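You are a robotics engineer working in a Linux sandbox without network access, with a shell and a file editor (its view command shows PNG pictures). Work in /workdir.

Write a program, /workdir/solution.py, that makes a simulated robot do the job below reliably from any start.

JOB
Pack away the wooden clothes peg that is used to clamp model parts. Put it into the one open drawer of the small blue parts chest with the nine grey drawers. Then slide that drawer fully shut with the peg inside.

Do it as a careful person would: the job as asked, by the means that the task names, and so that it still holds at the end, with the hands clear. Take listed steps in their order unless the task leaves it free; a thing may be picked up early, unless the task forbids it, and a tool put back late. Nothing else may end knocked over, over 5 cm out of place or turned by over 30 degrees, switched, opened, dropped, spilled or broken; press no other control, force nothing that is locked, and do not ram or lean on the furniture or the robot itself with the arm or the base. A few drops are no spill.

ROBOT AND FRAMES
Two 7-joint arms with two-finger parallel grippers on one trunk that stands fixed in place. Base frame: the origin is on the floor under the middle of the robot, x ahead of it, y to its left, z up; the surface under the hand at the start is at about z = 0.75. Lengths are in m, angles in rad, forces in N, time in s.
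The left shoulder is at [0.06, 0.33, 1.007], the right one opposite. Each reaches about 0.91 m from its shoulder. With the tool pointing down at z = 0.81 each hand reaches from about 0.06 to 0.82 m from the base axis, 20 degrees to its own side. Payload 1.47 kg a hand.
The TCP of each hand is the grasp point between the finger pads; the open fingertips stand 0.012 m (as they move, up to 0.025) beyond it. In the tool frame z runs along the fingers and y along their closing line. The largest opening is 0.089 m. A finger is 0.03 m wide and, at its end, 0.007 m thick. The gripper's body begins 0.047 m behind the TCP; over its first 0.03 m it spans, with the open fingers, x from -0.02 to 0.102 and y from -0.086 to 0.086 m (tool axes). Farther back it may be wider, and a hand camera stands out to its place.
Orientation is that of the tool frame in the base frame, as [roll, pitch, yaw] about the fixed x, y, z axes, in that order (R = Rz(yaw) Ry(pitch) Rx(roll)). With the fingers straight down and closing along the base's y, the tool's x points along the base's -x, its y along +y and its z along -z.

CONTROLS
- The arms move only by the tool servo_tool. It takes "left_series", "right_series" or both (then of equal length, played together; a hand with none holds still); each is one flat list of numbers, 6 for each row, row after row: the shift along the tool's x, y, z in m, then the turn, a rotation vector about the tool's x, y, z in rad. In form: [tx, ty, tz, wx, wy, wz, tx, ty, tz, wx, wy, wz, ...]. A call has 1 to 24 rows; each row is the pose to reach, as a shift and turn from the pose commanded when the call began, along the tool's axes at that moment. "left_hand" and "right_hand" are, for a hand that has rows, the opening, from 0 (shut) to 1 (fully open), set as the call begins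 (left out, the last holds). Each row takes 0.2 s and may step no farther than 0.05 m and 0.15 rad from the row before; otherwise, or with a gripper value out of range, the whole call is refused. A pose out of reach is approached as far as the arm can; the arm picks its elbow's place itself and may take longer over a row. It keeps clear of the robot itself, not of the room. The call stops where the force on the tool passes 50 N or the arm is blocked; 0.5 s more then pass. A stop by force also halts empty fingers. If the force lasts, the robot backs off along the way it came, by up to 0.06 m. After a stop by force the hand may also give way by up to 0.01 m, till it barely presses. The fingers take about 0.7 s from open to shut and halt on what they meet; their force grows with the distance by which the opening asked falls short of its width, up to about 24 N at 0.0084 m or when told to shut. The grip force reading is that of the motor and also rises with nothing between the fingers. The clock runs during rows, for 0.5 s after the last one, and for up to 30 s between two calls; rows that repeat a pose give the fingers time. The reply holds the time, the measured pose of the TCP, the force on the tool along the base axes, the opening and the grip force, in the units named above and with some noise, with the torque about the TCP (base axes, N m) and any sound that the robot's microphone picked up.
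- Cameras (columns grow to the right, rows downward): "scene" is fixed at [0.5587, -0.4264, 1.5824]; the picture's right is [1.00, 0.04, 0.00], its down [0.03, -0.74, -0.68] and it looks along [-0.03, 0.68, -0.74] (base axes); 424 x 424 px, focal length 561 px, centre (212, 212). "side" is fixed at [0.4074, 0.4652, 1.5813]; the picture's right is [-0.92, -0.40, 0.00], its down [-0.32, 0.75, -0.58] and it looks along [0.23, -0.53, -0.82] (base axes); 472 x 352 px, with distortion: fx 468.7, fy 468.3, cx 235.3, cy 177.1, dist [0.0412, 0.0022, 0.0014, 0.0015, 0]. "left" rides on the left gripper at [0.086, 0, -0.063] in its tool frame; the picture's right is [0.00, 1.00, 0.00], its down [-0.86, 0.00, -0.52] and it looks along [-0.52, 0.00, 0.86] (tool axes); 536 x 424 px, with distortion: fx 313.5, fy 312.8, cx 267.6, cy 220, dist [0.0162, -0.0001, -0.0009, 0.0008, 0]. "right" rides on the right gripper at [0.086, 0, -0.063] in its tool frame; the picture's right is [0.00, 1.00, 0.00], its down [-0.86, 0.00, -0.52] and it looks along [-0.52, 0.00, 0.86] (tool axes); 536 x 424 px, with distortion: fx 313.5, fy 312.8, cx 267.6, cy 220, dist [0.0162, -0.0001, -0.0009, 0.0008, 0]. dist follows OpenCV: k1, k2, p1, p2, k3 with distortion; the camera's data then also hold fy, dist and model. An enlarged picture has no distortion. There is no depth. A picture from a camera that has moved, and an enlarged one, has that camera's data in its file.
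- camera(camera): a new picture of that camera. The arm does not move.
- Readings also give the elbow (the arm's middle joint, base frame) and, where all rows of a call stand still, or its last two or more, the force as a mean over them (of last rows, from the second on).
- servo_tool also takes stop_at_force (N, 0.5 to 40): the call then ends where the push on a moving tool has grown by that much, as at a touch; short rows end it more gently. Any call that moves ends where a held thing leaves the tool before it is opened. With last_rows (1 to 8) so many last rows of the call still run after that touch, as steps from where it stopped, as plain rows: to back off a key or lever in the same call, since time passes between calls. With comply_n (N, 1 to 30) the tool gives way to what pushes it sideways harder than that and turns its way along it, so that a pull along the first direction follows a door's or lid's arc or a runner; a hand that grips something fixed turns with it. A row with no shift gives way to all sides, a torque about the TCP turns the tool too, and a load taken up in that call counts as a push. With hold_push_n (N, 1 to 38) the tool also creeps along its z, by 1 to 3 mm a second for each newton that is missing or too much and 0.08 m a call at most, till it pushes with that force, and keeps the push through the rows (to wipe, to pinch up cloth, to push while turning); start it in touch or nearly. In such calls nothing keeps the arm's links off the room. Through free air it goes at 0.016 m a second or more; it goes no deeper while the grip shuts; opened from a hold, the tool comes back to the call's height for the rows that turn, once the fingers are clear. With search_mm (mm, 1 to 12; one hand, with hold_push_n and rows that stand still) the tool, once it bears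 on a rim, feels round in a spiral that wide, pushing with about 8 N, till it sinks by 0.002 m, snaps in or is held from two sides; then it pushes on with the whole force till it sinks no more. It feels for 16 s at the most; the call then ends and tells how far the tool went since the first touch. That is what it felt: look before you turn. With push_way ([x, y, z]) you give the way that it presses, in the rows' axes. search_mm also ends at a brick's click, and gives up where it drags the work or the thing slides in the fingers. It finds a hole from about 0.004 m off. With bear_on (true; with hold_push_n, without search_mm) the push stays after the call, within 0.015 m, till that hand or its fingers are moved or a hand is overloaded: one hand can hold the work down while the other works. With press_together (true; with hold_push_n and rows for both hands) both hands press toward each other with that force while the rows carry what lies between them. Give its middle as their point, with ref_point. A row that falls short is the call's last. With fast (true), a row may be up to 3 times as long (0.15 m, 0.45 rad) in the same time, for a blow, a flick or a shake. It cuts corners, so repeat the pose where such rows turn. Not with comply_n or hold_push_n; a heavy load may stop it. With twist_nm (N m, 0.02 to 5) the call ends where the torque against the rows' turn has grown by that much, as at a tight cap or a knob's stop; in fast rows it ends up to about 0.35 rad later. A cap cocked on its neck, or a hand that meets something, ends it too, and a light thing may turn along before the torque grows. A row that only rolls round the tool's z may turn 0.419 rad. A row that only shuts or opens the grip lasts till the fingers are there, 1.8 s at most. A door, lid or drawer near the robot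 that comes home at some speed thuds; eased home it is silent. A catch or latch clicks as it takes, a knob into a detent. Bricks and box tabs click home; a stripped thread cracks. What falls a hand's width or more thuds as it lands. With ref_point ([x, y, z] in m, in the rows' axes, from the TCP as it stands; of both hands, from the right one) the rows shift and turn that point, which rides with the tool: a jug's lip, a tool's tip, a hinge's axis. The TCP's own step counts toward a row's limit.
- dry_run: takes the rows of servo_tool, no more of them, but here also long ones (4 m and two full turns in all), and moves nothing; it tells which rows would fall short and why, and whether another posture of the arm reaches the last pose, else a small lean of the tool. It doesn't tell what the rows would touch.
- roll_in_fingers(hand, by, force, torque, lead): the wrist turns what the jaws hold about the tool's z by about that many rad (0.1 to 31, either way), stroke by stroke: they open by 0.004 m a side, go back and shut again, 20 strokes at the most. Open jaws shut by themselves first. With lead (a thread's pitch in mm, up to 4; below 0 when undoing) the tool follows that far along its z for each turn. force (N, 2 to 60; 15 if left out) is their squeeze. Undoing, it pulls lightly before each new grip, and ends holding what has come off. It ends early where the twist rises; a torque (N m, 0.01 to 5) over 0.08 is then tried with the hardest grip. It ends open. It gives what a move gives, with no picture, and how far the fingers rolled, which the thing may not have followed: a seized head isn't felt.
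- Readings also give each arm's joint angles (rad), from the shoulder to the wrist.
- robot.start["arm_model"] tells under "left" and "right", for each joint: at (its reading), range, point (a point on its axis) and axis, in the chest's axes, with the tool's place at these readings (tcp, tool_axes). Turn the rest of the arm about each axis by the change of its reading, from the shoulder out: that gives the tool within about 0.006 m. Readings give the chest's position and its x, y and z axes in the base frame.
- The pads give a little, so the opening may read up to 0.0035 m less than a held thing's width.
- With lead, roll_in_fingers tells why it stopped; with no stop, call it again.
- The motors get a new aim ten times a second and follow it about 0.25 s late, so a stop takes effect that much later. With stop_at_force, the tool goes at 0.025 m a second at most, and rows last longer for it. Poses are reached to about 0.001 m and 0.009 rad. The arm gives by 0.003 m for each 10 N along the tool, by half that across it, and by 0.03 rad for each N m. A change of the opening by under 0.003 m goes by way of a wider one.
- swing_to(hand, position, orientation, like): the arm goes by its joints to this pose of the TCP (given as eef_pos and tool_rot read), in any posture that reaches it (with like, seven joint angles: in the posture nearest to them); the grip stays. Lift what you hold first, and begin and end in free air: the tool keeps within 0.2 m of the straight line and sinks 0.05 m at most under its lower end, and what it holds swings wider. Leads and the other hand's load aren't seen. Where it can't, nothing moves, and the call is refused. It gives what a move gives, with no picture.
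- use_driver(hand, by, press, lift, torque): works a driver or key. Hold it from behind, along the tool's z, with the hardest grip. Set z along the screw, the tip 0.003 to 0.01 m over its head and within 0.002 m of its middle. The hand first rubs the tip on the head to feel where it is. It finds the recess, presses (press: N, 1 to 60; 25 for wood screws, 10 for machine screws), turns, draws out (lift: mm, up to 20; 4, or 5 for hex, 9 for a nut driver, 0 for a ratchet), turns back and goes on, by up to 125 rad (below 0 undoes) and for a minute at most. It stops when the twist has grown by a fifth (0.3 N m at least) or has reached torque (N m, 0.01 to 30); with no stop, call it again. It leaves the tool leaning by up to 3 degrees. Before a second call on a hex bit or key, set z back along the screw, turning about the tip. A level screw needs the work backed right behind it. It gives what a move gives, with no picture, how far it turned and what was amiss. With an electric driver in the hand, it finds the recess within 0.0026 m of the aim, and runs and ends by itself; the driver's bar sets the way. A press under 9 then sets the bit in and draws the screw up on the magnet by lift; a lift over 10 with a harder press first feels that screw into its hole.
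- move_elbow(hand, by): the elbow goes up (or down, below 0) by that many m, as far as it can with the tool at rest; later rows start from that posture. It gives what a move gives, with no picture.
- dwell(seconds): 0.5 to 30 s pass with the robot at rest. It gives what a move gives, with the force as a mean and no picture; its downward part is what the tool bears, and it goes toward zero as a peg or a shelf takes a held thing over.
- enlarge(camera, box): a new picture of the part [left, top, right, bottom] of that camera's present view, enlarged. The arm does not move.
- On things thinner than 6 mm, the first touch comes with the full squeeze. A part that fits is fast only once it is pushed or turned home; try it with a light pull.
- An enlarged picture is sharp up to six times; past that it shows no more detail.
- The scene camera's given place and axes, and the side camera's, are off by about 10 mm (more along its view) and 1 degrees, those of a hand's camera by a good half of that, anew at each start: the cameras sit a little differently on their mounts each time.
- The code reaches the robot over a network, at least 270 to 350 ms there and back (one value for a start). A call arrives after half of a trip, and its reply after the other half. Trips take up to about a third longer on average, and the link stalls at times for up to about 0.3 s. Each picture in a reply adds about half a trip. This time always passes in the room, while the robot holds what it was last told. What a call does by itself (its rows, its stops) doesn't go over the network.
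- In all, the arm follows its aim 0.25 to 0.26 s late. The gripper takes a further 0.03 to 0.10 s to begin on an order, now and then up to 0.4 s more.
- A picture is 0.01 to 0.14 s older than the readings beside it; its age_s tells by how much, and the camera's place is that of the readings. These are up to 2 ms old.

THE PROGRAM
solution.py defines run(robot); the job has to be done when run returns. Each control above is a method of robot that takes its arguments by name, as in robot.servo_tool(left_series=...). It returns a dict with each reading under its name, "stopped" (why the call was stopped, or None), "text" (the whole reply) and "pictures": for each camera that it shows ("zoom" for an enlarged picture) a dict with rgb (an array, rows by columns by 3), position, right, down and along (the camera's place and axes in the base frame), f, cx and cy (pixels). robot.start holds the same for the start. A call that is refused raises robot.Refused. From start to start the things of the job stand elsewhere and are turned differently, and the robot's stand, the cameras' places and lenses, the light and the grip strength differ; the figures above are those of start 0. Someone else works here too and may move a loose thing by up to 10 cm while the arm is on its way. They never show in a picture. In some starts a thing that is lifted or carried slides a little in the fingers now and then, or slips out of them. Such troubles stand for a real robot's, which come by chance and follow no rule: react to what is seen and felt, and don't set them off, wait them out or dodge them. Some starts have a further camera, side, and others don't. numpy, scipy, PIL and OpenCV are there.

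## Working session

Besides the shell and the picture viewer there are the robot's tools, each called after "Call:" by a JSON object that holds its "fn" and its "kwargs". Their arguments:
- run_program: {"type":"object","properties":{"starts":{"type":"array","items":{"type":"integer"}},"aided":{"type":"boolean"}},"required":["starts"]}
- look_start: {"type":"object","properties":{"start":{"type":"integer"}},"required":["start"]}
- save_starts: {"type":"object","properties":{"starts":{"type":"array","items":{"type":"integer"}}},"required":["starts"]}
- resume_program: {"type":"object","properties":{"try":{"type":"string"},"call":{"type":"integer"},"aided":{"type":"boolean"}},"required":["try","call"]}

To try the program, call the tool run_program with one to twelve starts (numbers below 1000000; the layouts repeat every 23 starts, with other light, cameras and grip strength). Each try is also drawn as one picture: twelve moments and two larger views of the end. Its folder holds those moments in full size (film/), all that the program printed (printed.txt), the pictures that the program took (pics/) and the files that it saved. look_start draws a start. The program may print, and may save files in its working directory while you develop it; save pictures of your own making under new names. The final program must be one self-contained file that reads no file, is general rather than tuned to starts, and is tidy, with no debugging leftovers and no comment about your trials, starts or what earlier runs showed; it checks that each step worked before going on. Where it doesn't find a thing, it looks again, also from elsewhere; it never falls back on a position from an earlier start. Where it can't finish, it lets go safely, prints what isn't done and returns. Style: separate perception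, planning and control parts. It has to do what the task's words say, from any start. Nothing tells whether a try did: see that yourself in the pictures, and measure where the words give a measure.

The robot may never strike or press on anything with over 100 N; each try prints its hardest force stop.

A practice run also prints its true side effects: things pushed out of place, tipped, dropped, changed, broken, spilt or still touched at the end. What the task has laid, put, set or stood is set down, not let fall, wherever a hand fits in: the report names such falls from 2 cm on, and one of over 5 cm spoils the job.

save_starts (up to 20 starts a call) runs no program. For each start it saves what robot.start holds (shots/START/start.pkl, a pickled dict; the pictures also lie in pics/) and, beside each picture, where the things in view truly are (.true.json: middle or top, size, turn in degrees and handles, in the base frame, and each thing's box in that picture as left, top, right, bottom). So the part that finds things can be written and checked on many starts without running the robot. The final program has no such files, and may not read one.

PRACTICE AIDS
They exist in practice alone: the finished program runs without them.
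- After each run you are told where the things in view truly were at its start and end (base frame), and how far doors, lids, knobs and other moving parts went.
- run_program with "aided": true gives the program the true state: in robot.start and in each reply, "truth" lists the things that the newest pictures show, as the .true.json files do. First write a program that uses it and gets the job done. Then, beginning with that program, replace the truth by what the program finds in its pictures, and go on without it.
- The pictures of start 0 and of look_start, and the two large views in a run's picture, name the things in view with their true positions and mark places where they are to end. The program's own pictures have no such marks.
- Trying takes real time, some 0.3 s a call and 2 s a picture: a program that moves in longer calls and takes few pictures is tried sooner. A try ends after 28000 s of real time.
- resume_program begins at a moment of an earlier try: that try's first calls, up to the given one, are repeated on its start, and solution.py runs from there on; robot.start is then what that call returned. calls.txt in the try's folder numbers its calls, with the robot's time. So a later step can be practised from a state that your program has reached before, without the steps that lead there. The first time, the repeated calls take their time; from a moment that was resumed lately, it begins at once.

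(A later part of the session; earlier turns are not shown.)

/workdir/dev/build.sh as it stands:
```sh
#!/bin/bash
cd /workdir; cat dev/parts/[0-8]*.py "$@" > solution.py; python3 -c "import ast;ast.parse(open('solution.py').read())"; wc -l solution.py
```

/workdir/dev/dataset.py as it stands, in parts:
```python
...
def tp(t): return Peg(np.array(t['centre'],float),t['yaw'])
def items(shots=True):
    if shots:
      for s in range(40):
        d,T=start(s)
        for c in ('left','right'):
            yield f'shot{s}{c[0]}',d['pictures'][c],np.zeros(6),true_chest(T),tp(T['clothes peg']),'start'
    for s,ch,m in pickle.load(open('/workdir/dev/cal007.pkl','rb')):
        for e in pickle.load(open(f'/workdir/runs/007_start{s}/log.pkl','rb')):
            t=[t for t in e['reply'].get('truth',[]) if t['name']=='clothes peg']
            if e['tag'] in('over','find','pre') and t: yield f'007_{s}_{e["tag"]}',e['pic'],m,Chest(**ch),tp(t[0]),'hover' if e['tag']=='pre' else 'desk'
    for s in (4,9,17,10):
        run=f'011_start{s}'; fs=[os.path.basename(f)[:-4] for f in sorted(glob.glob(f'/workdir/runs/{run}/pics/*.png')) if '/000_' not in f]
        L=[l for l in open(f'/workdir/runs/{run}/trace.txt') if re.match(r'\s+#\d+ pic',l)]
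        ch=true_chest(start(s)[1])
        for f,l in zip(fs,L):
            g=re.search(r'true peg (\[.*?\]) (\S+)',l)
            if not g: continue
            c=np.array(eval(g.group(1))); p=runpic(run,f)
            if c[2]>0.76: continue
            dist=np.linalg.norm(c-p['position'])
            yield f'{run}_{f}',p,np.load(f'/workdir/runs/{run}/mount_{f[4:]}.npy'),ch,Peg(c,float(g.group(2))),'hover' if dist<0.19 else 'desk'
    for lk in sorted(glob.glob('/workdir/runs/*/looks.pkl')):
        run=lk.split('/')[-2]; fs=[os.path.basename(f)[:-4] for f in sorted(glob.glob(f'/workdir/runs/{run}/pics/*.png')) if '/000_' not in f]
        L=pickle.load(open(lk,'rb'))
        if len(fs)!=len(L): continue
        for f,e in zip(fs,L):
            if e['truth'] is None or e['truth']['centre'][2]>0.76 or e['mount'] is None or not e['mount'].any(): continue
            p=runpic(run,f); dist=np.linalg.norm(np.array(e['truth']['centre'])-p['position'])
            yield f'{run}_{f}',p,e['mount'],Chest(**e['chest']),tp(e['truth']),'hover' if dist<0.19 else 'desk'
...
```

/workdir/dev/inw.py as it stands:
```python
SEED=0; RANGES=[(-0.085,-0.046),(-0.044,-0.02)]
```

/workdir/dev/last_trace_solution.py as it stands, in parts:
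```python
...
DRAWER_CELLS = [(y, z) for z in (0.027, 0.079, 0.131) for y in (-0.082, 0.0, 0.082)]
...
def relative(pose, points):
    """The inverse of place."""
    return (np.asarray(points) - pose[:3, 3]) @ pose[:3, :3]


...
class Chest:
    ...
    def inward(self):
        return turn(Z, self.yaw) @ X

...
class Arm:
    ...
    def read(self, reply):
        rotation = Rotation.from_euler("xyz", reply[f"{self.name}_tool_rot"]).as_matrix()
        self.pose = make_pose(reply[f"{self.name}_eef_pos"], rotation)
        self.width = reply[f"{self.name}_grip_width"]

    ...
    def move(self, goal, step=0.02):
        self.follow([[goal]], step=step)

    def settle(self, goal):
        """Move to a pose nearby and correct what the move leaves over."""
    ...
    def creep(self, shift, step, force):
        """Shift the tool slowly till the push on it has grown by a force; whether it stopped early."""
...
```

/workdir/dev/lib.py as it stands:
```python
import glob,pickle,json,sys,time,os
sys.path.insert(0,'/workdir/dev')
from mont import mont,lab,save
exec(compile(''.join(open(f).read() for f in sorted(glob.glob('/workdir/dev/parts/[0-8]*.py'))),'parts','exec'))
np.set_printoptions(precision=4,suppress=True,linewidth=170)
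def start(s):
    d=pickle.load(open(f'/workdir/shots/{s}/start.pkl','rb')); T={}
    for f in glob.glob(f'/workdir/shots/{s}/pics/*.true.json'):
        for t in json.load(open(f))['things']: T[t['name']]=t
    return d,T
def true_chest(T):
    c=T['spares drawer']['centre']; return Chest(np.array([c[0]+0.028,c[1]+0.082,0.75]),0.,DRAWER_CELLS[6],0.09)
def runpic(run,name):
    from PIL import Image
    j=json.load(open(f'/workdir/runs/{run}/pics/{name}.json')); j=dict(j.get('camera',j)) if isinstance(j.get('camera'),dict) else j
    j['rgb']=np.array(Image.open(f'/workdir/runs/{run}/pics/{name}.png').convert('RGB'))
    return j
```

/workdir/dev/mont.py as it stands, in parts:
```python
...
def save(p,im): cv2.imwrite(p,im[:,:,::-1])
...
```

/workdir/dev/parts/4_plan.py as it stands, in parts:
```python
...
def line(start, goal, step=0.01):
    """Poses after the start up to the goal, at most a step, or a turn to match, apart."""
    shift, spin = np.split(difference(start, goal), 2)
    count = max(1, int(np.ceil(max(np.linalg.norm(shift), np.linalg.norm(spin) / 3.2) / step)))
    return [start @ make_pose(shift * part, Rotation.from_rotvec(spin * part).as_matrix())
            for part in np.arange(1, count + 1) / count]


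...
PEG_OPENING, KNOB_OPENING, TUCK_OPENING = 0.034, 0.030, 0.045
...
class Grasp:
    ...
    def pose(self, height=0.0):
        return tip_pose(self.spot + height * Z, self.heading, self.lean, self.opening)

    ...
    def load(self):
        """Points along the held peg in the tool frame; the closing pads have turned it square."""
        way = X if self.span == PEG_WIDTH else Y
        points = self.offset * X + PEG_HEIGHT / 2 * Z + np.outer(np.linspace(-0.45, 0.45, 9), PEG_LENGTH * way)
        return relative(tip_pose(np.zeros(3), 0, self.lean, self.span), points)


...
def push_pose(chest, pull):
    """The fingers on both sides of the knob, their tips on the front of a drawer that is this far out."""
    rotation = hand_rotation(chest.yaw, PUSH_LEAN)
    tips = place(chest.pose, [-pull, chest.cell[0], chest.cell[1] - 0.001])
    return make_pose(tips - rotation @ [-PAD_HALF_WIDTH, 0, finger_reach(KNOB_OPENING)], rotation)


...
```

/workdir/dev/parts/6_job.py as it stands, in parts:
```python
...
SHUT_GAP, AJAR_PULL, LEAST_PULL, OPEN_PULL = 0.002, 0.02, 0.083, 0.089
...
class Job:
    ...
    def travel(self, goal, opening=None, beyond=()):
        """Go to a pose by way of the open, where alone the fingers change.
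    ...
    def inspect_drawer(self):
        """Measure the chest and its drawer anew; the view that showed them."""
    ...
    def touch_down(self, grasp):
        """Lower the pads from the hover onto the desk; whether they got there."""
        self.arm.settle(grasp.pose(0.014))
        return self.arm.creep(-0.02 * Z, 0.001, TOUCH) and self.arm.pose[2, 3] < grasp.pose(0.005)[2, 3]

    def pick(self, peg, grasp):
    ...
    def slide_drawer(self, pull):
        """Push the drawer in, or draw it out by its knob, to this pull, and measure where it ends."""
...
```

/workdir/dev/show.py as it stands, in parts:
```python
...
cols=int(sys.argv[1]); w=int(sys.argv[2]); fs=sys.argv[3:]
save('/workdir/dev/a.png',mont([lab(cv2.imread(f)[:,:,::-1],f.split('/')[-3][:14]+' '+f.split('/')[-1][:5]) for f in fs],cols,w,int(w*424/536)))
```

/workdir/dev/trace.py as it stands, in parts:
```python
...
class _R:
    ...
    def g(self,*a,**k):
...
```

Call:
{"fn": "run_program", "kwargs": {"starts": [1,2,3,19,21,15], "aided": true}}

```text
start 1: the program ran to its end; ended at 222 s after 128 calls; force stops 0; side effects: none; picture: runs/017_start1/film.png
truly, at the start (base frame, m): clothes peg middle [0.542, -0.118, 0.755], turned -28.0 degrees; spares drawer middle [0.771, 0.013, 0.873], slid to 0.09 (shut 0.0, open 0.09); masking tape middle [0.786, -0.233, 1.222], turned -94.0 degrees; masking tape middle [0.786, -0.233, 1.247], turned -94.0 degrees; masking tape middle [0.786, -0.233, 1.272], turned -95.0 degrees; kitchen roll middle [0.787, -0.064, 1.325], turned -77.0 degrees
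truly, at the end (base frame, m): clothes peg middle [0.854, 0.012, 0.868], turned -176.0 degrees; spares drawer middle [0.861, 0.013, 0.873], slid to -0.0 (shut 0.0, open 0.09); kitchen roll middle [0.786, 0.068, 1.325], turned -80.0 degrees; planks drawer middle [0.861, 0.095, 0.873], slid to 0.0 (shut 0.0, open 0.09); kitchen roll middle [0.787, -0.064, 1.325], turned -77.0 degrees; spare bottle cap middle [0.83, 0.016, 0.825], turned -108.0 degrees; mixing ball tin middle [0.832, 0.095, 0.819], turned -90.0 degrees; shields drawer middle [0.861, 0.177, 0.873], slid to 0.0 (shut 0.0, open 0.09); palette lid middle [0.35, -0.65, 0.756], turned -90.0 degrees; cork rock middle [0.83, 0.174, 0.819], turned -102.0 degrees; mixing balls drawer middle [0.861, 0.095, 0.821], slid to 0.0 (shut 0.0, open 0.09); spare caps drawer middle [0.861, 0.013, 0.821], slid to 0.0 (shut 0.0, open 0.09); small parts chest middle [0.866, 0.095, 0.83], turned -90.0 degrees; bottle cap middle [0.813, -0.097, 0.814], turned -74.0 degrees; masking tape middle [0.786, -0.233, 1.222], turned -94.0 degrees; bottle cap middle [0.873, -0.096, 0.854], turned -82.0 degrees
truly, parts that move: spares drawer slides from 0 (shut) to 90 (open) mm: 90 at the start, -0 to 90 on the way, -0 at the end; planks drawer slides from 0 (shut) to 90 (open) mm: 0 at the start, 0 to 0 on the way, 0 at the end; shields drawer slides from 0 (shut) to 90 (open) mm: 0 at the start, 0 to 0 on the way, 0 at the end; mixing balls drawer slides from 0 (shut) to 90 (open) mm: 0 at the start, 0 to 0 on the way, 0 at the end; cork rocks drawer slides from 0 (shut) to 90 (open) mm: 0 at the start, 0 to 0 on the way, 0 at the end; spare caps drawer slides from 0 (shut) to 90 (open) mm: 0 at the start, 0 to 0 on the way, 0 at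 the end; large bases drawer slides from 0 (shut) to 90 (open) mm: 0 at the start, 0 to 0 on the way, 0 at the end; small bases drawer slides from 0 (shut) to 90 (open) mm: 0 at the start, 0 to 0 on the way, 0 at the end
Trying again: the peg no longer shows where it was.
Trying again: practice drop at -0.083.
Trying again: practice drop at -0.021.
Done: the peg lies in the drawer and the drawer is shut.

start 2: the program ran to its end; ended at 150 s after 84 calls; force stops 0; side effects: none; picture: runs/017_start2/film.png
truly, at the start (base frame, m): clothes peg middle [0.307, 0.1, 0.755], turned -50.0 degrees; spares drawer middle [0.821, -0.037, 0.873], slid to 0.09 (shut 0.0, open 0.09)
truly, at the end (base frame, m): clothes peg middle [0.897, -0.039, 0.868], turned 0.0 degrees; spares drawer middle [0.911, -0.037, 0.873], slid to -0.0 (shut 0.0, open 0.09); masking tape middle [0.836, -0.283, 1.222], turned -94.0 degrees; kitchen roll middle [0.837, -0.114, 1.325], turned -77.0 degrees; kitchen roll middle [0.836, 0.018, 1.325], turned -80.0 degrees; masking tape middle [0.836, -0.283, 1.247], turned -94.0 degrees; masking tape middle [0.836, -0.283, 1.272], turned -95.0 degrees; bottle cap middle [0.863, -0.147, 0.814], turned -74.0 degrees; model tower middle [0.705, -0.245, 0.788], turned -90.0 degrees; planks drawer middle [0.911, 0.045, 0.873], slid to 0.0 (shut 0.0, open 0.09); bottle cap middle [0.923, -0.146, 0.854], turned -82.0 degrees; bottle cap middle [0.863, -0.194, 0.814], turned -71.0 degrees; spray can middle [0.816, 0.159, 1.299], turned -102.0 degrees; spare caps drawer middle [0.911, -0.037, 0.821], slid to 0.0 (shut 0.0, open 0.09); mixing ball tin middle [0.882, 0.045, 0.819], turned -90.0 degrees; bottle cap middle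 [0.923, -0.195, 0.854], turned -68.0 degrees
truly, parts that move: spares drawer slides from 0 (shut) to 90 (open) mm: 90 at the start, -0 to 90 on the way, -0 at the end; planks drawer slides from 0 (shut) to 90 (open) mm: 0 at the start, 0 to 0 on the way, 0 at the end; shields drawer slides from 0 (shut) to 90 (open) mm: 0 at the start, 0 to 0 on the way, 0 at the end; mixing balls drawer slides from 0 (shut) to 90 (open) mm: 0 at the start, 0 to 0 on the way, 0 at the end; spare caps drawer slides from 0 (shut) to 90 (open) mm: 0 at the start, 0 to 0 on the way, 0 at the end; cork rocks drawer slides from 0 (shut) to 90 (open) mm: 0 at the start, 0 to 0 on the way, 0 at the end; large bases drawer slides from 0 (shut) to 90 (open) mm: 0 at the start, 0 to 0 on the way, 0 at the end; small bases drawer slides from 0 (shut) to 90 (open) mm: 0 at the start, 0 to 0 on the way, 0 at the end
Trying again: the peg no longer shows where it was.
Trying again: practice drop at -0.05.
Trying again: the peg leaned on the drawer's front.
Done: the peg lies in the drawer and the drawer is shut.

start 3: the program ran to its end; ended at 130 s after 71 calls; force stops 0; side effects: none; picture: runs/017_start3/film.png
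truly, at the start (base frame, m): clothes peg middle [0.272, 0.14, 0.755], turned 38.0 degrees; spares drawer middle [0.771, 0.063, 0.873], slid to 0.09 (shut 0.0, open 0.09); masking tape middle [0.786, -0.183, 1.222], turned -94.0 degrees; masking tape middle [0.786, -0.183, 1.247], turned -94.0 degrees; masking tape middle [0.786, -0.183, 1.272], turned -95.0 degrees
truly, at the end (base frame, m): clothes peg middle [0.842, 0.065, 0.868], turned 0.0 degrees; spares drawer middle [0.861, 0.063, 0.873], slid to -0.0 (shut 0.0, open 0.09); kitchen roll middle [0.786, 0.118, 1.325], turned -80.0 degrees; spray can middle [0.766, 0.259, 1.299], turned -102.0 degrees; planks drawer middle [0.861, 0.145, 0.873], slid to 0.0 (shut 0.0, open 0.09); palette lid middle [0.35, -0.6, 0.756], turned -90.0 degrees; kitchen roll middle [0.787, -0.014, 1.325], turned -77.0 degrees; mixing ball tin middle [0.832, 0.145, 0.819], turned -90.0 degrees; shields drawer middle [0.861, 0.227, 0.873], slid to 0.0 (shut 0.0, open 0.09); cork rock middle [0.83, 0.224, 0.819], turned -102.0 degrees; spare caps drawer middle [0.861, 0.063, 0.821], slid to 0.0 (shut 0.0, open 0.09); mixing balls drawer middle [0.861, 0.145, 0.821], slid to 0.0 (shut 0.0, open 0.09); bottle cap middle [0.813, -0.047, 0.814], turned -74.0 degrees; small parts chest middle [0.866, 0.145, 0.83], turned -90.0 degrees; masking tape middle [0.786, -0.183, 1.222], turned -94.0 degrees; bottle cap middle [0.873, -0.046, 0.854], turned -82.0 degrees
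truly, parts that move: spares drawer slides from 0 (shut) to 90 (open) mm: 90 at the start, -0 to 90 on the way, -0 at the end; planks drawer slides from 0 (shut) to 90 (open) mm: 0 at the start, 0 to 0 on the way, 0 at the end; shields drawer slides from 0 (shut) to 90 (open) mm: 0 at the start, 0 to 0 on the way, 0 at the end; mixing balls drawer slides from 0 (shut) to 90 (open) mm: 0 at the start, 0 to 0 on the way, 0 at the end; spare caps drawer slides from 0 (shut) to 90 (open) mm: 0 at the start, 0 to 0 on the way, 0 at the end; cork rocks drawer slides from 0 (shut) to 90 (open) mm: 0 at the start, 0 to 0 on the way, 0 at the end; square bases drawer slides from 0 (shut) to 90 (open) mm: 0 at the start, 0 to 0 on the way, 0 at the end; large bases drawer slides from 0 (shut) to 90 (open) mm: 0 at the start, 0 to 0 on the way, 0 at the end
Trying again: practice drop at -0.049.
Trying again: the peg leaned on the drawer's front.
Done: the peg lies in the drawer and the drawer is shut.

start 19: the program ran to its end; ended at 204 s after 119 calls; force stops 0; side effects: none; picture: runs/017_start19/film.png
truly, at the start (base frame, m): clothes peg middle [0.306, 0.07, 0.755], turned -139.0 degrees; spares drawer middle [0.771, 0.013, 0.873], slid to 0.09 (shut 0.0, open 0.09); masking tape middle [0.786, -0.233, 1.222], turned -94.0 degrees; spray can middle [0.766, 0.209, 1.299], turned -102.0 degrees; masking tape middle [0.786, -0.233, 1.247], turned -94.0 degrees; masking tape middle [0.786, -0.233, 1.272], turned -95.0 degrees; kitchen roll middle [0.787, -0.064, 1.325], turned -77.0 degrees
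truly, at the end (base frame, m): clothes peg middle [0.844, 0.017, 0.869], turned -41.0 degrees; spares drawer middle [0.861, 0.013, 0.873], slid to -0.0 (shut 0.0, open 0.09); kitchen roll middle [0.786, 0.068, 1.325], turned -80.0 degrees; spray can middle [0.766, 0.209, 1.299], turned -102.0 degrees; planks drawer middle [0.861, 0.095, 0.873], slid to 0.0 (shut 0.0, open 0.09); kitchen roll middle [0.787, -0.064, 1.325], turned -77.0 degrees; mixing ball tin middle [0.832, 0.095, 0.819], turned -90.0 degrees; shields drawer middle [0.861, 0.177, 0.873], slid to 0.0 (shut 0.0, open 0.09); palette lid middle [0.35, -0.65, 0.756], turned -90.0 degrees; spare caps drawer middle [0.861, 0.013, 0.821], slid to 0.0 (shut 0.0, open 0.09); cork rock middle [0.83, 0.174, 0.819], turned -102.0 degrees; mixing balls drawer middle [0.861, 0.095, 0.821], slid to 0.0 (shut 0.0, open 0.09); bottle cap middle [0.813, -0.097, 0.814], turned -74.0 degrees; small parts chest middle [0.866, 0.095, 0.83], turned -90.0 degrees; masking tape middle [0.786, -0.233, 1.222], turned -94.0 degrees; bottle cap middle [0.873, -0.096, 0.854], turned -82.0 degrees
truly, parts that move: spares drawer slides from 0 (shut) to 90 (open) mm: 90 at the start, -0 to 90 on the way, -0 at the end; planks drawer slides from 0 (shut) to 90 (open) mm: 0 at the start, 0 to 0 on the way, 0 at the end; shields drawer slides from 0 (shut) to 90 (open) mm: 0 at the start, 0 to 0 on the way, 0 at the end; mixing balls drawer slides from 0 (shut) to 90 (open) mm: 0 at the start, 0 to 0 on the way, 0 at the end; cork rocks drawer slides from 0 (shut) to 90 (open) mm: 0 at the start, 0 to 0 on the way, 0 at the end; spare caps drawer slides from 0 (shut) to 90 (open) mm: 0 at the start, 0 to 0 on the way, 0 at the end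; square bases drawer slides from 0 (shut) to 90 (open) mm: 0 at the start, 0 to 0 on the way, 0 at the end; large bases drawer slides from 0 (shut) to 90 (open) mm: 0 at the start, 0 to 0 on the way, 0 at the end
Trying again: the fingers didn't get the peg.
Trying again: practice drop at -0.052.
Trying again: practice drop at -0.028.
Done: the peg lies in the drawer and the drawer is shut.

start 21: the program ran to its end; ended at 237 s after 154 calls; force stops 0; side effects: none; picture: runs/017_start21/film.png
truly, at the start (base frame, m): clothes peg middle [0.663, 0.037, 0.755], turned 124.0 degrees; spares drawer middle [0.771, -0.037, 0.873], slid to 0.09 (shut 0.0, open 0.09)
truly, at the end (base frame, m): clothes peg middle [0.845, -0.037, 0.869], turned 0.0 degrees; spares drawer middle [0.861, -0.037, 0.873], slid to -0.0 (shut 0.0, open 0.09); masking tape middle [0.786, -0.283, 1.222], turned -94.0 degrees; kitchen roll middle [0.787, -0.114, 1.325], turned -77.0 degrees; masking tape middle [0.786, -0.283, 1.247], turned -94.0 degrees; kitchen roll middle [0.786, 0.018, 1.325], turned -80.0 degrees; masking tape middle [0.786, -0.283, 1.272], turned -95.0 degrees; model tower middle [0.655, -0.245, 0.788], turned -90.0 degrees; bottle cap middle [0.813, -0.147, 0.814], turned -74.0 degrees; planks drawer middle [0.861, 0.045, 0.873], slid to 0.0 (shut 0.0, open 0.09); bottle cap middle [0.873, -0.146, 0.854], turned -82.0 degrees; bottle cap middle [0.813, -0.194, 0.814], turned -71.0 degrees; spare caps drawer middle [0.861, -0.037, 0.821], slid to 0.0 (shut 0.0, open 0.09); mixing ball tin middle [0.832, 0.045, 0.819], turned -90.0 degrees; bottle cap middle [0.873, -0.195, 0.854], turned -68.0 degrees; sun yellow paint bottle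 middle [0.813, -0.147, 0.79], turned -74.0 degrees
truly, parts that move: spares drawer slides from 0 (shut) to 90 (open) mm: 90 at the start, -0 to 90 on the way, -0 at the end; planks drawer slides from 0 (shut) to 90 (open) mm: 0 at the start, 0 to 0 on the way, 0 at the end; shields drawer slides from 0 (shut) to 90 (open) mm: 0 at the start, 0 to 0 on the way, 0 at the end; mixing balls drawer slides from 0 (shut) to 90 (open) mm: 0 at the start, 0 to 0 on the way, 0 at the end; spare caps drawer slides from 0 (shut) to 90 (open) mm: 0 at the start, 0 to 0 on the way, 0 at the end; cork rocks drawer slides from 0 (shut) to 90 (open) mm: 0 at the start, 0 to 0 on the way, 0 at the end; large bases drawer slides from 0 (shut) to 90 (open) mm: 0 at the start, 0 to 0 on the way, -0 at the end; small bases drawer slides from 0 (shut) to 90 (open) mm: 0 at the start, 0 to 0 on the way, 0 at the end
Trying again: practice drop at -0.053.
Trying again: the peg no longer shows where it was.
Trying again: the peg slipped out of the fingers.
Done: the peg lies in the drawer and the drawer is shut.

start 15: the program ran to its end; ended at 250 s after 146 calls; force stops 0; side effects: none; picture: runs/017_start15/film.png
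truly, at the start (base frame, m): clothes peg middle [0.345, -0.066, 0.755], turned 98.0 degrees; spares drawer middle [0.771, 0.013, 0.873], slid to 0.09 (shut 0.0, open 0.09); spray can middle [0.766, 0.209, 1.299], turned -102.0 degrees; masking tape middle [0.786, -0.233, 1.222], turned -94.0 degrees; masking tape middle [0.786, -0.233, 1.247], turned -94.0 degrees
truly, at the end (base frame, m): clothes peg middle [0.848, 0.014, 0.868], turned 0.0 degrees; spares drawer middle [0.861, 0.013, 0.873], slid to -0.0 (shut 0.0, open 0.09); kitchen roll middle [0.787, -0.064, 1.325], turned -77.0 degrees; masking tape middle [0.786, -0.233, 1.222], turned -94.0 degrees; kitchen roll middle [0.786, 0.068, 1.325], turned -80.0 degrees; masking tape middle [0.786, -0.233, 1.247], turned -94.0 degrees; masking tape middle [0.786, -0.233, 1.272], turned -95.0 degrees; bottle cap middle [0.813, -0.097, 0.814], turned -74.0 degrees; model tower middle [0.655, -0.195, 0.788], turned -90.0 degrees; planks drawer middle [0.861, 0.095, 0.873], slid to 0.0 (shut 0.0, open 0.09); bottle cap middle [0.873, -0.096, 0.854], turned -82.0 degrees; bottle cap middle [0.813, -0.144, 0.814], turned -71.0 degrees; spray can middle [0.766, 0.209, 1.299], turned -102.0 degrees; spare caps drawer middle [0.861, 0.013, 0.821], slid to 0.0 (shut 0.0, open 0.09); mixing ball tin middle [0.832, 0.095, 0.819], turned -90.0 degrees; bottle cap middle [0.873, -0.145, 0.854], turned -68.0 degrees
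truly, parts that move: spares drawer slides from 0 (shut) to 90 (open) mm: 90 at the start, -0 to 90 on the way, -0 at the end; planks drawer slides from 0 (shut) to 90 (open) mm: 0 at the start, 0 to 0 on the way, 0 at the end; shields drawer slides from 0 (shut) to 90 (open) mm: 0 at the start, 0 to 0 on the way, 0 at the end; spare caps drawer slides from 0 (shut) to 90 (open) mm: 0 at the start, 0 to 0 on the way, 0 at the end; mixing balls drawer slides from 0 (shut) to 90 (open) mm: 0 at the start, 0 to 0 on the way, 0 at the end; cork rocks drawer slides from 0 (shut) to 90 (open) mm: 0 at the start, 0 to 0 on the way, 0 at the end; large bases drawer slides from 0 (shut) to 90 (open) mm: 0 at the start, 0 to 0 on the way, 0 at the end; square bases drawer slides from 0 (shut) to 90 (open) mm: 0 at the start, 0 to 0 on the way, 0 at the end
Trying again: the peg no longer shows where it was.
Trying again: practice drop at -0.065.
Trying again: a move of the right arm stopped: stopped in row 7 (right hand): the held thing left the tool; the commanded pose is now the measured one.
Trying again: the peg slipped out of the fingers.
Done: the peg lies in the drawer and the drawer is shut.
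```

```bash
cd /workdir; cat > dev/tr2.sh <<'E'
#!/bin/bash
# shorter trace
for d in "$@"; do echo "=== $d"; grep -v "pic $" $d/trace.txt | uniq -f1 | grep -v "^let_go\|^sees_peg\|^touch_down.*True\|creep free\|^survey\|^pick.*->  |" | sed 's/ J7.*//; s/stopped in row//; s/true peg //; s/chest \[//' | cut -c1-125; done
E
chmod +x dev/tr2.sh; dev/tr2.sh runs/017_start{2,19,21,15}
```

```text
=== runs/017_start2
     #4 pic [0.307, 0.1, 0.755] -50.0 tilt 0
     #16 pic [0.307, 0.1, 0.755] -50.0 tilt 0
examine(Peg([0.2973, 0.1018],130)) #13-22 t=33 -> Peg([0.3064, 0.1004],130) | r 
approach() #22-24 t=43 -> Grasp(h-50 l35 o0.034 s0.012 off0.000) | r tcp [0.2985, 0.1113, 0.8119] w 0.0341
     #25 pic [0.312, 0.153, 0.755] -26.0 tilt 0
pick() #24-25 t=43 -> EXC the peg no longer shows where it was | r tcp [0.2985, 0.1113, 0.8119] w 0.0341
     #29 pic [0.312, 0.153, 0.755] -26.0 tilt 0
examine(Peg([0.3064, 0.1004],130)) #26-35 t=54 -> Peg([0.3118, 0.1539],154) | r 
approach() #35-37 t=65 -> Grasp(h-26 l35 o0.034 s0.012 off0.000) | r tcp [0.2986, 0.1616, 0.8148] w 0.0336
     #38 pic [0.312, 0.153, 0.755] -26.0 tilt 0
     #40 creep STOP to [0.3117, 0.1551, 0.7789]
     #54 pic [0.757, -0.038, 0.907] 0.0 tilt 0
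inspect_drawer() #51-54 t=95 ->  | r 0.8504, 0.0448, 0.7494] -0.1 pull 0.0900
     #57 pic [0.757, -0.038, 0.907] 0.0 tilt 0
tuck_in() #57-67 t=120 ->  | r 
     #71 pic [0.808, -0.039, 0.868] 0.0 tilt 0
inspect_drawer() #68-71 t=125 ->  | r 0.8502, 0.0445, 0.7499] -0.2 pull 0.0890
     #74 pic [0.808, -0.039, 0.868] 0.0 tilt 0
     #79 heard: thud
     #79 creep STOP to [0.8218, -0.0368, 0.8875]
     #84 pic [0.897, -0.039, 0.868] 0.0 tilt 0
inspect_drawer() #80-84 t=150 ->  | r 0.8501, 0.0446, 0.7499] -0.1 pull 0.0000
slide_drawer(0.0) #74-84 t=150 ->  | r 
=== runs/017_start19
     #4 pic [0.306, 0.07, 0.755] -139.0 tilt 0
     #16 pic [0.306, 0.07, 0.755] -139.0 tilt 0
examine(Peg([0.3037, 0.0632],41)) #13-22 t=34 -> Peg([0.3061, 0.0697],41) | l 
approach() #22-24 t=44 -> Grasp(h41 l35 o0.034 s0.012 off0.000) | l tcp [0.2941, 0.06, 0.8145] w 0.0344
     #25 pic [0.306, 0.07, 0.755] -139.0 tilt 0
     #27 creep STOP to [0.3045, 0.0694, 0.7789]
pick() #24-31 t=58 -> EXC the fingers didn't get the peg | l tcp [0.2947, 0.061, 0.8128] w 0.0341
     #35 pic [0.275, 0.024, 0.755] -134.0 tilt 0
examine(Peg([0.3061, 0.0697],41)) #32-41 t=69 -> Peg([0.2746, 0.0233],45) | l 
approach() #41-43 t=80 -> Grasp(h45 l35 o0.034 s0.012 off0.000) | l tcp [0.2625, 0.0119, 0.8145] w 0.0343
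     #44 pic [0.275, 0.024, 0.755] -134.0 tilt 0
     #47 creep STOP to [0.2741, 0.0218, 0.7788]
     #55 heard: thud
     #61 pic [0.571, -0.01, 0.755] 65.0 tilt 0
inspect_drawer() #58-61 t=111 ->  | l 0.8007, 0.0946, 0.7498] -0.1 pull 0.0890
     #64 pic [0.571, -0.01, 0.755] 65.0 tilt 0
     #70 pic [0.571, -0.01, 0.755] 65.0 tilt 0
examine(Peg([0.704, 0.0125],0)) #67-76 t=125 ->  | l 
     #79 pic [0.571, -0.01, 0.755] 65.0 tilt 0
examine(Peg([0.571, -0.0104],65)) #79-88 t=138 -> Peg([0.5708, -0.0109],64) | l 
approach() #88-90 t=148 -> Grasp(h64 l35 o0.034 s0.012 off0.000) | l tcp [0.5629, -0.027, 0.8122] w 0.0334
     #91 pic [0.571, -0.01, 0.755] 65.0 tilt 0
     #93 creep STOP to [0.5715, -0.0102, 0.7788]
     #106 pic [0.754, 0.017, 0.869] -41.0 tilt 90
inspect_drawer() #103-106 t=177 ->  | l 0.8007, 0.0946, 0.7496] -0.1 pull 0.0885
     #109 pic [0.754, 0.017, 0.869] -41.0 tilt 90
     #114 creep STOP to [0.7721, 0.0126, 0.8869]
     #119 pic [0.844, 0.017, 0.869] -41.0 tilt 90
inspect_drawer() #115-119 t=203 ->  | l 0.8015, 0.0946, 0.7495] 0.2 pull -0.0005
slide_drawer(0.0) #109-119 t=203 ->  | l 
=== runs/017_start21
     #4 pic [0.663, 0.037, 0.755] 124.0 tilt 0
     #16 pic [0.663, 0.037, 0.755] 124.0 tilt 0
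examine(Peg([0.6639, 0.0388],124)) #13-22 t=31 -> Peg([0.6642, 0.0352],123) | r 
approach() #22-24 t=40 -> Grasp(h-57 l35 o0.034 s0.012 off0.000) | r tcp [0.6546, 0.052, 0.812] w 0.0340
     #25 pic [0.663, 0.037, 0.755] 124.0 tilt 0
     #28 creep STOP to [0.6636, 0.0347, 0.779]
     #36 heard: thud
     #42 pic [0.521, -0.038, 0.756] -27.0 tilt 90
inspect_drawer() #39-42 t=69 ->  | r 0.8003, 0.0436, 0.7503] 0.0 pull 0.0895
     #45 pic [0.521, -0.038, 0.756] -27.0 tilt 90
     #51 pic [0.521, -0.038, 0.756] -27.0 tilt 90
examine(Peg([0.7021, -0.038],0)) #48-57 t=82 ->  | r 
     #60 pic [0.521, -0.038, 0.756] -27.0 tilt 90
examine(Peg([0.6319, -0.3558],121)) #66-75 t=104 ->  | r 
     #78 pic [0.521, -0.038, 0.756] -27.0 tilt 90
examine(Peg([0.522, -0.0396],153)) #78-87 t=118 -> Peg([0.5214, -0.0394],154) | r 
approach() #87-89 t=128 -> Grasp(h-26 l35 o0.034 s0.012 off0.000) | r tcp [0.5057, -0.0326, 0.8141] w 0.0337
     #90 pic [0.521, -0.038, 0.756] -27.0 tilt 90
pick() #89-90 t=128 -> EXC the peg no longer shows where it was | r tcp [0.5057, -0.0326, 0.8141] w 0.0337
     #94 pic [0.521, -0.038, 0.756] -27.0 tilt 90
examine(Peg([0.5214, -0.0394],154)) #91-100 t=138 -> Peg([0.5215, -0.0392],154) | r 
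approach() #100-102 t=148 -> Grasp(h-26 l35 o0.034 s0.012 off0.000) | r tcp [0.505, -0.0302, 0.8131] w 0.0335
     #103 pic [0.521, -0.038, 0.756] -27.0 tilt 90
     #106 creep STOP to [0.5221, -0.0397, 0.7791]
     #111 heard: thud
     #114 pic [0.601, -0.034, 0.756] -9.0 tilt 90
examine(Peg([0.6258, -0.0373],0)) #111-120 t=169 -> Peg([0.6012, -0.0358],171) | r 
approach() #120-122 t=178 -> Grasp(h-9 l35 o0.034 s0.012 off0.000) | r tcp [0.5868, -0.0381, 0.812] w 0.0335
     #123 pic [0.601, -0.034, 0.756] -9.0 tilt 90
     #125 creep STOP to [0.6002, -0.0342, 0.7789]
     #131 pic [0.625, -0.038, 0.919] -1.0 tilt 90 in tool [0.0132, 0.0001, 0.0194]
     #135 creep STOP to [0.7546, -0.0365, 0.8925]
put_in_drawer() #128-137 t=208 ->  | r tcp [0.7565, -0.0391, 0.9506] w 0.0222
     #141 pic [0.755, -0.037, 0.869] 0.0 tilt 90
inspect_drawer() #138-141 t=212 ->  | r 0.7997, 0.0431, 0.7507] -0.2 pull 0.0890
     #144 pic [0.755, -0.037, 0.869] 0.0 tilt 90
     #149 creep STOP to [0.7716, -0.0381, 0.8873]
     #154 pic [0.845, -0.037, 0.869] 0.0 tilt 90
inspect_drawer() #150-154 t=236 ->  | r 0.8, 0.0431, 0.7506] -0.2 pull 0.0000
slide_drawer(0.0) #144-154 t=236 ->  | r 
=== runs/017_start15
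     #4 pic [0.345, -0.066, 0.755] 98.0 tilt 0
     #16 pic [0.345, -0.066, 0.755] 98.0 tilt 0
examine(Peg([0.341, -0.0557],98)) #13-22 t=34 -> Peg([0.346, -0.065],98) | r 
approach() #22-24 t=45 -> Grasp(h-82 l35 o0.034 s0.012 off0.000) | r tcp [0.3479, -0.0498, 0.8137] w 0.0340
     #25 pic [0.276, -0.044, 0.755] 91.0 tilt 0
pick() #24-25 t=45 -> EXC the peg no longer shows where it was | r tcp [0.3479, -0.0498, 0.8137] w 0.0340
     #29 pic [0.276, -0.044, 0.755] 91.0 tilt 0
examine(Peg([0.346, -0.065],98)) #26-35 t=56 -> Peg([0.2769, -0.0431],91) | r 
approach() #35-37 t=67 -> Grasp(h-89 l35 o0.034 s0.012 off0.000) | r tcp [0.2767, -0.0296, 0.8106] w 0.0336
     #38 pic [0.276, -0.044, 0.755] 91.0 tilt 0
     #42 creep STOP to [0.2765, -0.043, 0.7789]
     #50 heard: thud
     #56 pic [0.64, 0.013, 0.755] -3.0 tilt 180
inspect_drawer() #53-56 t=99 ->  | r 0.801, 0.0957, 0.7504] -0.4 pull 0.0890
     #59 pic [0.64, 0.013, 0.755] -3.0 tilt 180
     #65 pic [0.64, 0.013, 0.755] -3.0 tilt 180
examine(Peg([0.6905, 0.015],0)) #62-71 t=113 -> Peg([0.641, 0.0152],-4) | r 
approach() #71-73 t=123 -> Grasp(h-4 l35 o0.034 s0.012 off0.000) | r tcp [0.6261, 0.0171, 0.8152] w 0.0343
     #74 pic [0.64, 0.013, 0.755] -3.0 tilt 180
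     #77 creep STOP to [0.6398, 0.0131, 0.7788]
     #82 stop:  7 (right hand): the held thing left the tool; the commanded pose is now the
     #85 pic [0.617, 0.023, 0.755] 2.0 tilt 180
examine(Peg([0.6286, 0.0134],0)) #82-91 t=147 -> Peg([0.6176, 0.0248],1) | r 
approach() #91-93 t=156 -> Grasp(h1 l35 o0.034 s0.012 off0.000) | r tcp [0.6013, 0.0244, 0.8172] w 0.0337
     #94 pic [0.617, 0.023, 0.755] 2.0 tilt 180
     #97 creep STOP to [0.6174, 0.0261, 0.7788]
     #102 heard: thud
put_in_drawer() #100-102 t=171 -> EXC the peg slipped out of the fingers | r tcp [0.6284, 0.0175, 0.9413] w 0.0001
     #105 pic [0.621, 0.015, 0.755] 2.0 tilt 180
examine(Peg([0.6284, 0.0175],0)) #102-111 t=179 -> Peg([0.6218, 0.017],1) | r 
approach() #111-113 t=188 -> Grasp(h1 l35 o0.034 s0.012 off0.000) | r tcp [0.6082, 0.0159, 0.8123] w 0.0338
     #114 pic [0.621, 0.015, 0.755] 2.0 tilt 180
     #117 creep STOP to [0.6207, 0.016, 0.7788]
     #123 pic [0.625, 0.017, 0.918] 0.0 tilt 180 in tool [0.0143, 0.0004, 0.0198]
     #127 creep STOP to [0.7578, 0.0143, 0.8925]
put_in_drawer() #120-129 t=220 ->  | r tcp [0.7554, 0.0146, 0.9518] w 0.0219
     #133 pic [0.758, 0.014, 0.868] 0.0 tilt 180
inspect_drawer() #130-133 t=225 ->  | r 0.8019, 0.0959, 0.75] -0.2 pull 0.0895
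     #136 pic [0.758, 0.014, 0.868] 0.0 tilt 180
     #141 heard: thud
     #141 creep STOP to [0.7718, 0.0154, 0.8864]
     #146 pic [0.848, 0.014, 0.868] 0.0 tilt 180
inspect_drawer() #142-146 t=250 ->  | r 0.8017, 0.0959, 0.7501] -0.3 pull 0.0000
slide_drawer(0.0) #136-146 t=250 ->  | r 
```

```bash
cd /workdir; cat > dev/exp8.py <<'E'

def run(robot):
    robot=_R(robot); job=Job(robot); job.arm=job.arms[0]; job.mount=np.load('/workdir/runs/012_start19/mount_left.npy') if False else np.array(MOUNT)
    job.chest=Chest(np.array([0.801,0.095,0.75]),0.,DRAWER_CELLS[6],0.09); job.inspect_drawer(); arm=job.arm
    for step in (0.0005,0.00025,0.0005):
        ch=job.chest; start=ch.pull
        job.travel(push_pose(ch,start+0.03),KNOB_OPENING); arm.settle(push_pose(ch,start+0.005))
        arm.creep((start+0.005-0.008)*ch.inward,0.004,3)
        for k in range(int(0.012/step/4)):
            row=np.r_[ch.inward@arm.pose[:3,:3]*step,0,0,0]
            o=robot.servo_tool(left_series=np.outer(np.arange(4)+1,row).ravel().tolist(),stop_at_force=2); arm.read(o)
            t={t['name']:t for t in robot.camera(camera='left').get('truth',[])}.get('spares drawer') if step==0.0005 else None
            print(step,o['left_eef_pos'],o['left_contact_force'],o.get('heard'),bool(o['stopped']),t and t['centre'][0])
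            if o['stopped']: break
        arm.move(push_pose(ch,start+0.035)); job.inspect_drawer(); print('pull',job.chest.pull)
        job.slide_drawer(OPEN_PULL); print('reopened',job.chest.pull,job.chest.origin)
E
python3 -c "
import numpy as np; print('MOUNT=',np.load('runs/012_start19/mount_left.npy').tolist())" > dev/inw.py; dev/build.sh dev/trace.py dev/inw.py dev/exp8.py; grep "^sees_peg" runs/012_start19/trace.txt
```

```text
1268 solution.py
sees_peg_in_drawer() #41-45 t=84 -> True | l 
```

Call:
{"fn": "resume_program", "kwargs": {"try": "012_start19", "call": 44, "aided": true}}

```text
start 19: the program ran to its end; ended at 258 s after 98 calls; force stops 0; side effects: none; picture: runs/018_start19/film.png
truly, at the start (base frame, m): clothes peg middle [0.306, 0.07, 0.755], turned -139.0 degrees; spares drawer middle [0.771, 0.013, 0.873], slid to 0.09 (shut 0.0, open 0.09); masking tape middle [0.786, -0.233, 1.222], turned -94.0 degrees; spray can middle [0.766, 0.209, 1.299], turned -102.0 degrees; masking tape middle [0.786, -0.233, 1.247], turned -94.0 degrees; masking tape middle [0.786, -0.233, 1.272], turned -95.0 degrees; kitchen roll middle [0.787, -0.064, 1.325], turned -77.0 degrees
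truly, at the end (base frame, m): clothes peg middle [0.762, 0.011, 0.868], turned -179.0 degrees; spares drawer middle [0.774, 0.011, 0.873], slid to 0.0887 (shut 0.0, open 0.09); kitchen roll middle [0.786, 0.068, 1.325], turned -80.0 degrees; spray can middle [0.766, 0.209, 1.299], turned -102.0 degrees; planks drawer middle [0.862, 0.094, 0.873], slid to 0.0 (shut 0.0, open 0.09); kitchen roll middle [0.787, -0.064, 1.325], turned -77.0 degrees; mixing ball tin middle [0.833, 0.094, 0.819], turned -89.0 degrees; shields drawer middle [0.861, 0.176, 0.873], slid to 0.0 (shut 0.0, open 0.09); palette lid middle [0.35, -0.65, 0.756], turned -90.0 degrees; spare caps drawer middle [0.863, 0.012, 0.821], slid to 0.0 (shut 0.0, open 0.09); mixing balls drawer middle [0.862, 0.094, 0.821], slid to 0.0 (shut 0.0, open 0.09); cork rock middle [0.83, 0.173, 0.819], turned -102.0 degrees; bottle cap middle [0.813, -0.097, 0.814], turned -74.0 degrees; masking tape middle [0.786, -0.233, 1.222], turned -94.0 degrees; small parts chest middle [0.867, 0.094, 0.83], turned -89.0 degrees; bottle cap middle [0.873, -0.096, 0.854], turned -82.0 degrees
truly, parts that move: spares drawer slides from 0 (shut) to 90 (open) mm: 90 at the start, -0 to 90 on the way, 88.7 at the end; planks drawer slides from 0 (shut) to 90 (open) mm: 0 at the start, 0 to 0 on the way, 0 at the end; shields drawer slides from 0 (shut) to 90 (open) mm: 0 at the start, 0 to 0 on the way, 0 at the end; mixing balls drawer slides from 0 (shut) to 90 (open) mm: 0 at the start, 0 to 0 on the way, 0 at the end; cork rocks drawer slides from 0 (shut) to 90 (open) mm: 0 at the start, 0 to 0 on the way, 0 at the end; spare caps drawer slides from 0 (shut) to 90 (open) mm: 0 at the start, 0 to 0 on the way, 0 at the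 end; square bases drawer slides from 0 (shut) to 90 (open) mm: 0 at the start, 0 to 0 on the way, 0 at the end; large bases drawer slides from 0 (shut) to 90 (open) mm: 0 at the start, 0 to 0 on the way, 0 at the end
0.0005 [0.7659, 0.013, 0.8856] [1.0, -0.4, 0.2] None False 0.855
0.0005 [0.7676, 0.0126, 0.8858] [-0.4, 0.5, -0.4] None False 0.857
0.0005 [0.7699, 0.0125, 0.8859] [0.7, 0.5, 0.4] None False 0.859
0.0005 [0.7718, 0.0134, 0.886] [0.1, 0.0, -0.2] None False 0.861
0.0005 [0.7725, 0.0135, 0.8865] [0.0, 0.4, -0.6] None True 0.862
pull 0.0005000000000000004
reopened 0.0875 [0.80165749 0.09449503 0.74978784]
0.00025 [0.7658, 0.0108, 0.8855] [0.0, -1.0, 0.2] None False None
0.00025 [0.7674, 0.0107, 0.8851] [0.6, -0.6, -0.3] None False None
0.00025 [0.7681, 0.0111, 0.8854] [0.5, -0.1, 0.4] None False None
0.00025 [0.7691, 0.0117, 0.8853] [-0.7, 0.4, -0.1] None False None
0.00025 [0.7696, 0.0121, 0.8852] [-0.6, 0.6, -0.5] None False None
0.00025 [0.7702, 0.0113, 0.8854] [-0.3, -0.3, 0.2] None False None
0.00025 [0.7717, 0.011, 0.8853] [-0.9, -0.4, -0.7] thud False None
0.00025 [0.7727, 0.0116, 0.8855] [-1.3, -0.2, -0.7] None False None
0.00025 [0.7737, 0.011, 0.8866] [-0.4, -0.1, 0.3] None True None
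pull 0.0005000000000000004
reopened 0.0875 [0.80147469 0.09350236 0.75005676]
0.0005 [0.7669, 0.011, 0.8872] [-0.1, 0.4, -0.7] None False 0.856
0.0005 [0.7698, 0.0099, 0.8889] [-0.1, -0.1, -0.9] None False 0.859
0.0005 [0.7704, 0.0104, 0.8878] [-0.3, -0.2, -0.2] None False 0.859
0.0005 [0.7725, 0.0103, 0.8876] [-0.4, 0.2, -1.1] None False 0.862
0.0005 [0.7739, 0.0103, 0.8878] [0.0, 0.3, 0.0] None True 0.863
pull 0.0
reopened 0.088 [0.80167735 0.09362588 0.75022373]
```

```bash
cd /workdir; cat > dev/t.py <<'E'
from dataset import *
import re
pts=[]
for f in glob.glob('/workdir/runs/01[127]*/clutter_*.npy'):
    s=int(re.search(r'start(\d+)',f).group(1)); ch=true_chest(start(s)[1]); c=np.load(f)
    if len(c): pts.append(relative(ch.pose,c))
P=np.concatenate(pts); print(len(pts),len(P))
im=np.full((900,800,3),255,np.uint8)
def px(p): return (int(300-p[1]*1000),int(150-p[0]*1000))
for p in P[np.argsort(P[:,2])]: cv2.circle(im,px(p),2,(int(min(255,p[2]*2500)),0,int(max(0,255-p[2]*2500))),-1)
cv2.rectangle(im,px((0,.125)),px((.134,-.125)),(0,120,0),2); cv2.rectangle(im,px((-0.09,-.045)),px((0,-.119)),(0,120,0),1)
cv2.line(im,px((-.59,.155)),px((.1,.155)),(0,0,0)); cv2.line(im,px((-.59,.155)),px((-.59,-.5)),(0,0,0))
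for s in range(23):
    T=start(s)[1]; ch=true_chest(T); p=tp(T['clothes peg']); a,b=relative(ch.pose,[p.centre-0.036*p.axis,p.centre+0.036*p.axis])
    cv2.line(im,px(a),px(b),(220,150,0),6); cv2.putText(im,str(s),px(a),0,0.5,(0,0,0),1)
save('/workdir/dev/a.png',im); np.save('/workdir/dev/allclutter.npy',P)
# moves seen
for lk in sorted(glob.glob('/workdir/runs/01[127]*/trace.txt')):
    L=[(np.array(eval(g.group(1))),float(g.group(2))) for g in re.finditer(r'true peg (\[.*?\]) (\S+)',open(lk).read().split('put_in_drawer')[0].split('heard')[0])]
    L=[l for l in L if l[0][2]<0.76]
    d=np.linalg.norm(L[-1][0]-L[0][0])
    if d>0.01: print(lk.split('/')[-2],(L[-1][0]-L[0][0])[:2],round(d,3),L[-1][1]-L[0][1])
E
python3 dev/t.py
```

```text
32 38711
011_start4 [-0.052 -0.047] 0.07 -1.0
011_start9 [-0.018  0.07 ] 0.072 -10.0
012_start12 [ 0.094 -0.028] 0.098 -4.0
012_start5 [0.072 0.026] 0.077 3.0
012_start6 [-0.032 -0.055] 0.064 -14.0
017_start1 [0.074 0.047] 0.088 38.0
017_start15 [-0.069  0.022] 0.072 -7.0
017_start19 [-0.031 -0.046] 0.055 5.0
017_start2 [0.005 0.053] 0.053 24.0
```

View /workdir/dev/a.png

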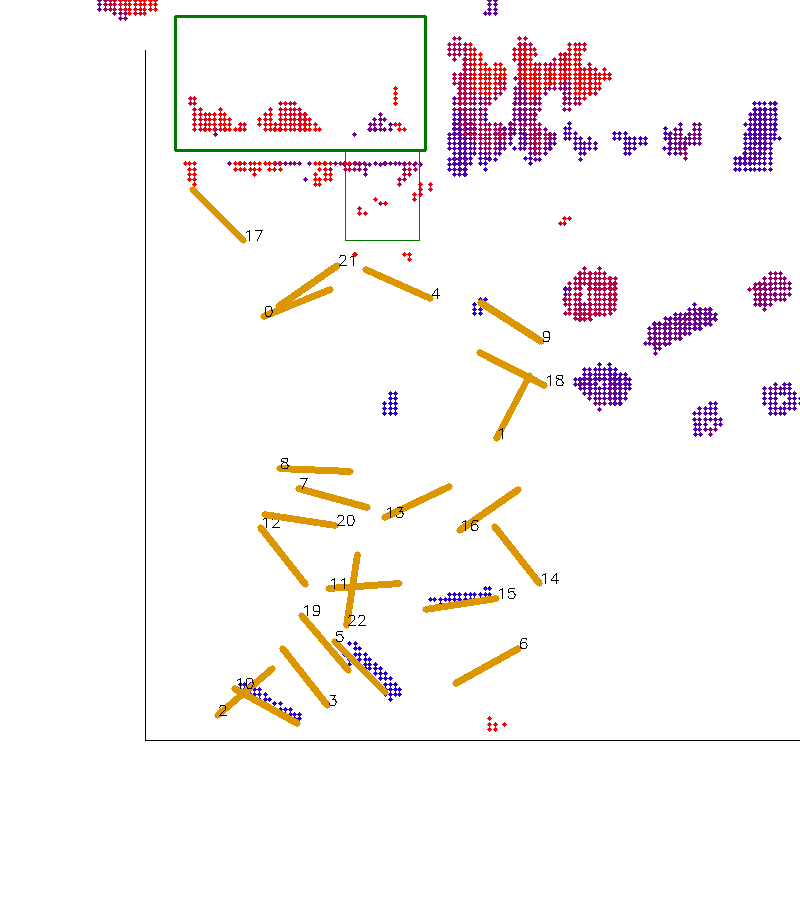

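```bash
cd /workdir; cat > dev/t.py <<'E'
from dataset import *
import re
for f in sorted(glob.glob('/workdir/runs/01[127]*/clutter_*.npy')):
    s=int(re.search(r'start(\d+)',f).group(1)); ch=true_chest(start(s)[1]); c=np.load(f)
    if not len(c): continue
    r=relative(ch.pose,c)
    bad=(r[:,0]<-0.035)&((r[:,1]>-0.26)|(r[:,0]<-0.31)|((r[:,0]>-0.1)&(r[:,1]>-0.4)))&(r[:,1]>-0.5)
    if bad.any(): print(f[14:],bad.sum(),c[bad].min(0),c[bad].max(0))
E
python3 dev/t.py
```

```text
011_start4/clutter_26.npy 114 [ 0.695 -0.035  0.755] [0.76 0.04 0.87]
011_start9/clutter_20.npy 27 [ 0.685 -0.09   0.755] [ 0.7   -0.08   0.765]
012_start10/clutter_19.npy 91 [0.23  0.045 0.755] [0.265 0.105 0.77 ]
012_start10/clutter_70.npy 70 [ 0.69  -0.065  0.755] [ 0.695 -0.06   0.87 ]
012_start15/clutter_13.npy 75 [ 0.345 -0.095  0.755] [ 0.36  -0.035  0.77 ]
012_start21/clutter_13.npy 25 [ 0.695 -0.01   0.755] [ 0.695 -0.01   0.875]
012_start6/clutter_26.npy 123 [ 0.22  -0.11   0.755] [ 0.23  -0.095  0.855]
017_start15/clutter_62.npy 54 [0.745 0.01  0.755] [0.75 0.02 0.84]
017_start19/clutter_32.npy 123 [ 0.25  -0.005  0.755] [0.305 0.05  0.765]
017_start19/clutter_67.npy 54 [0.735 0.03  0.755] [0.74  0.035 0.84 ]
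017_start21/clutter_13.npy 74 [ 0.725 -0.225  0.755] [ 0.73  -0.215  0.845]
017_start21/clutter_48.npy 42 [ 0.535 -0.05   0.755] [ 0.555 -0.04   0.77 ]
```

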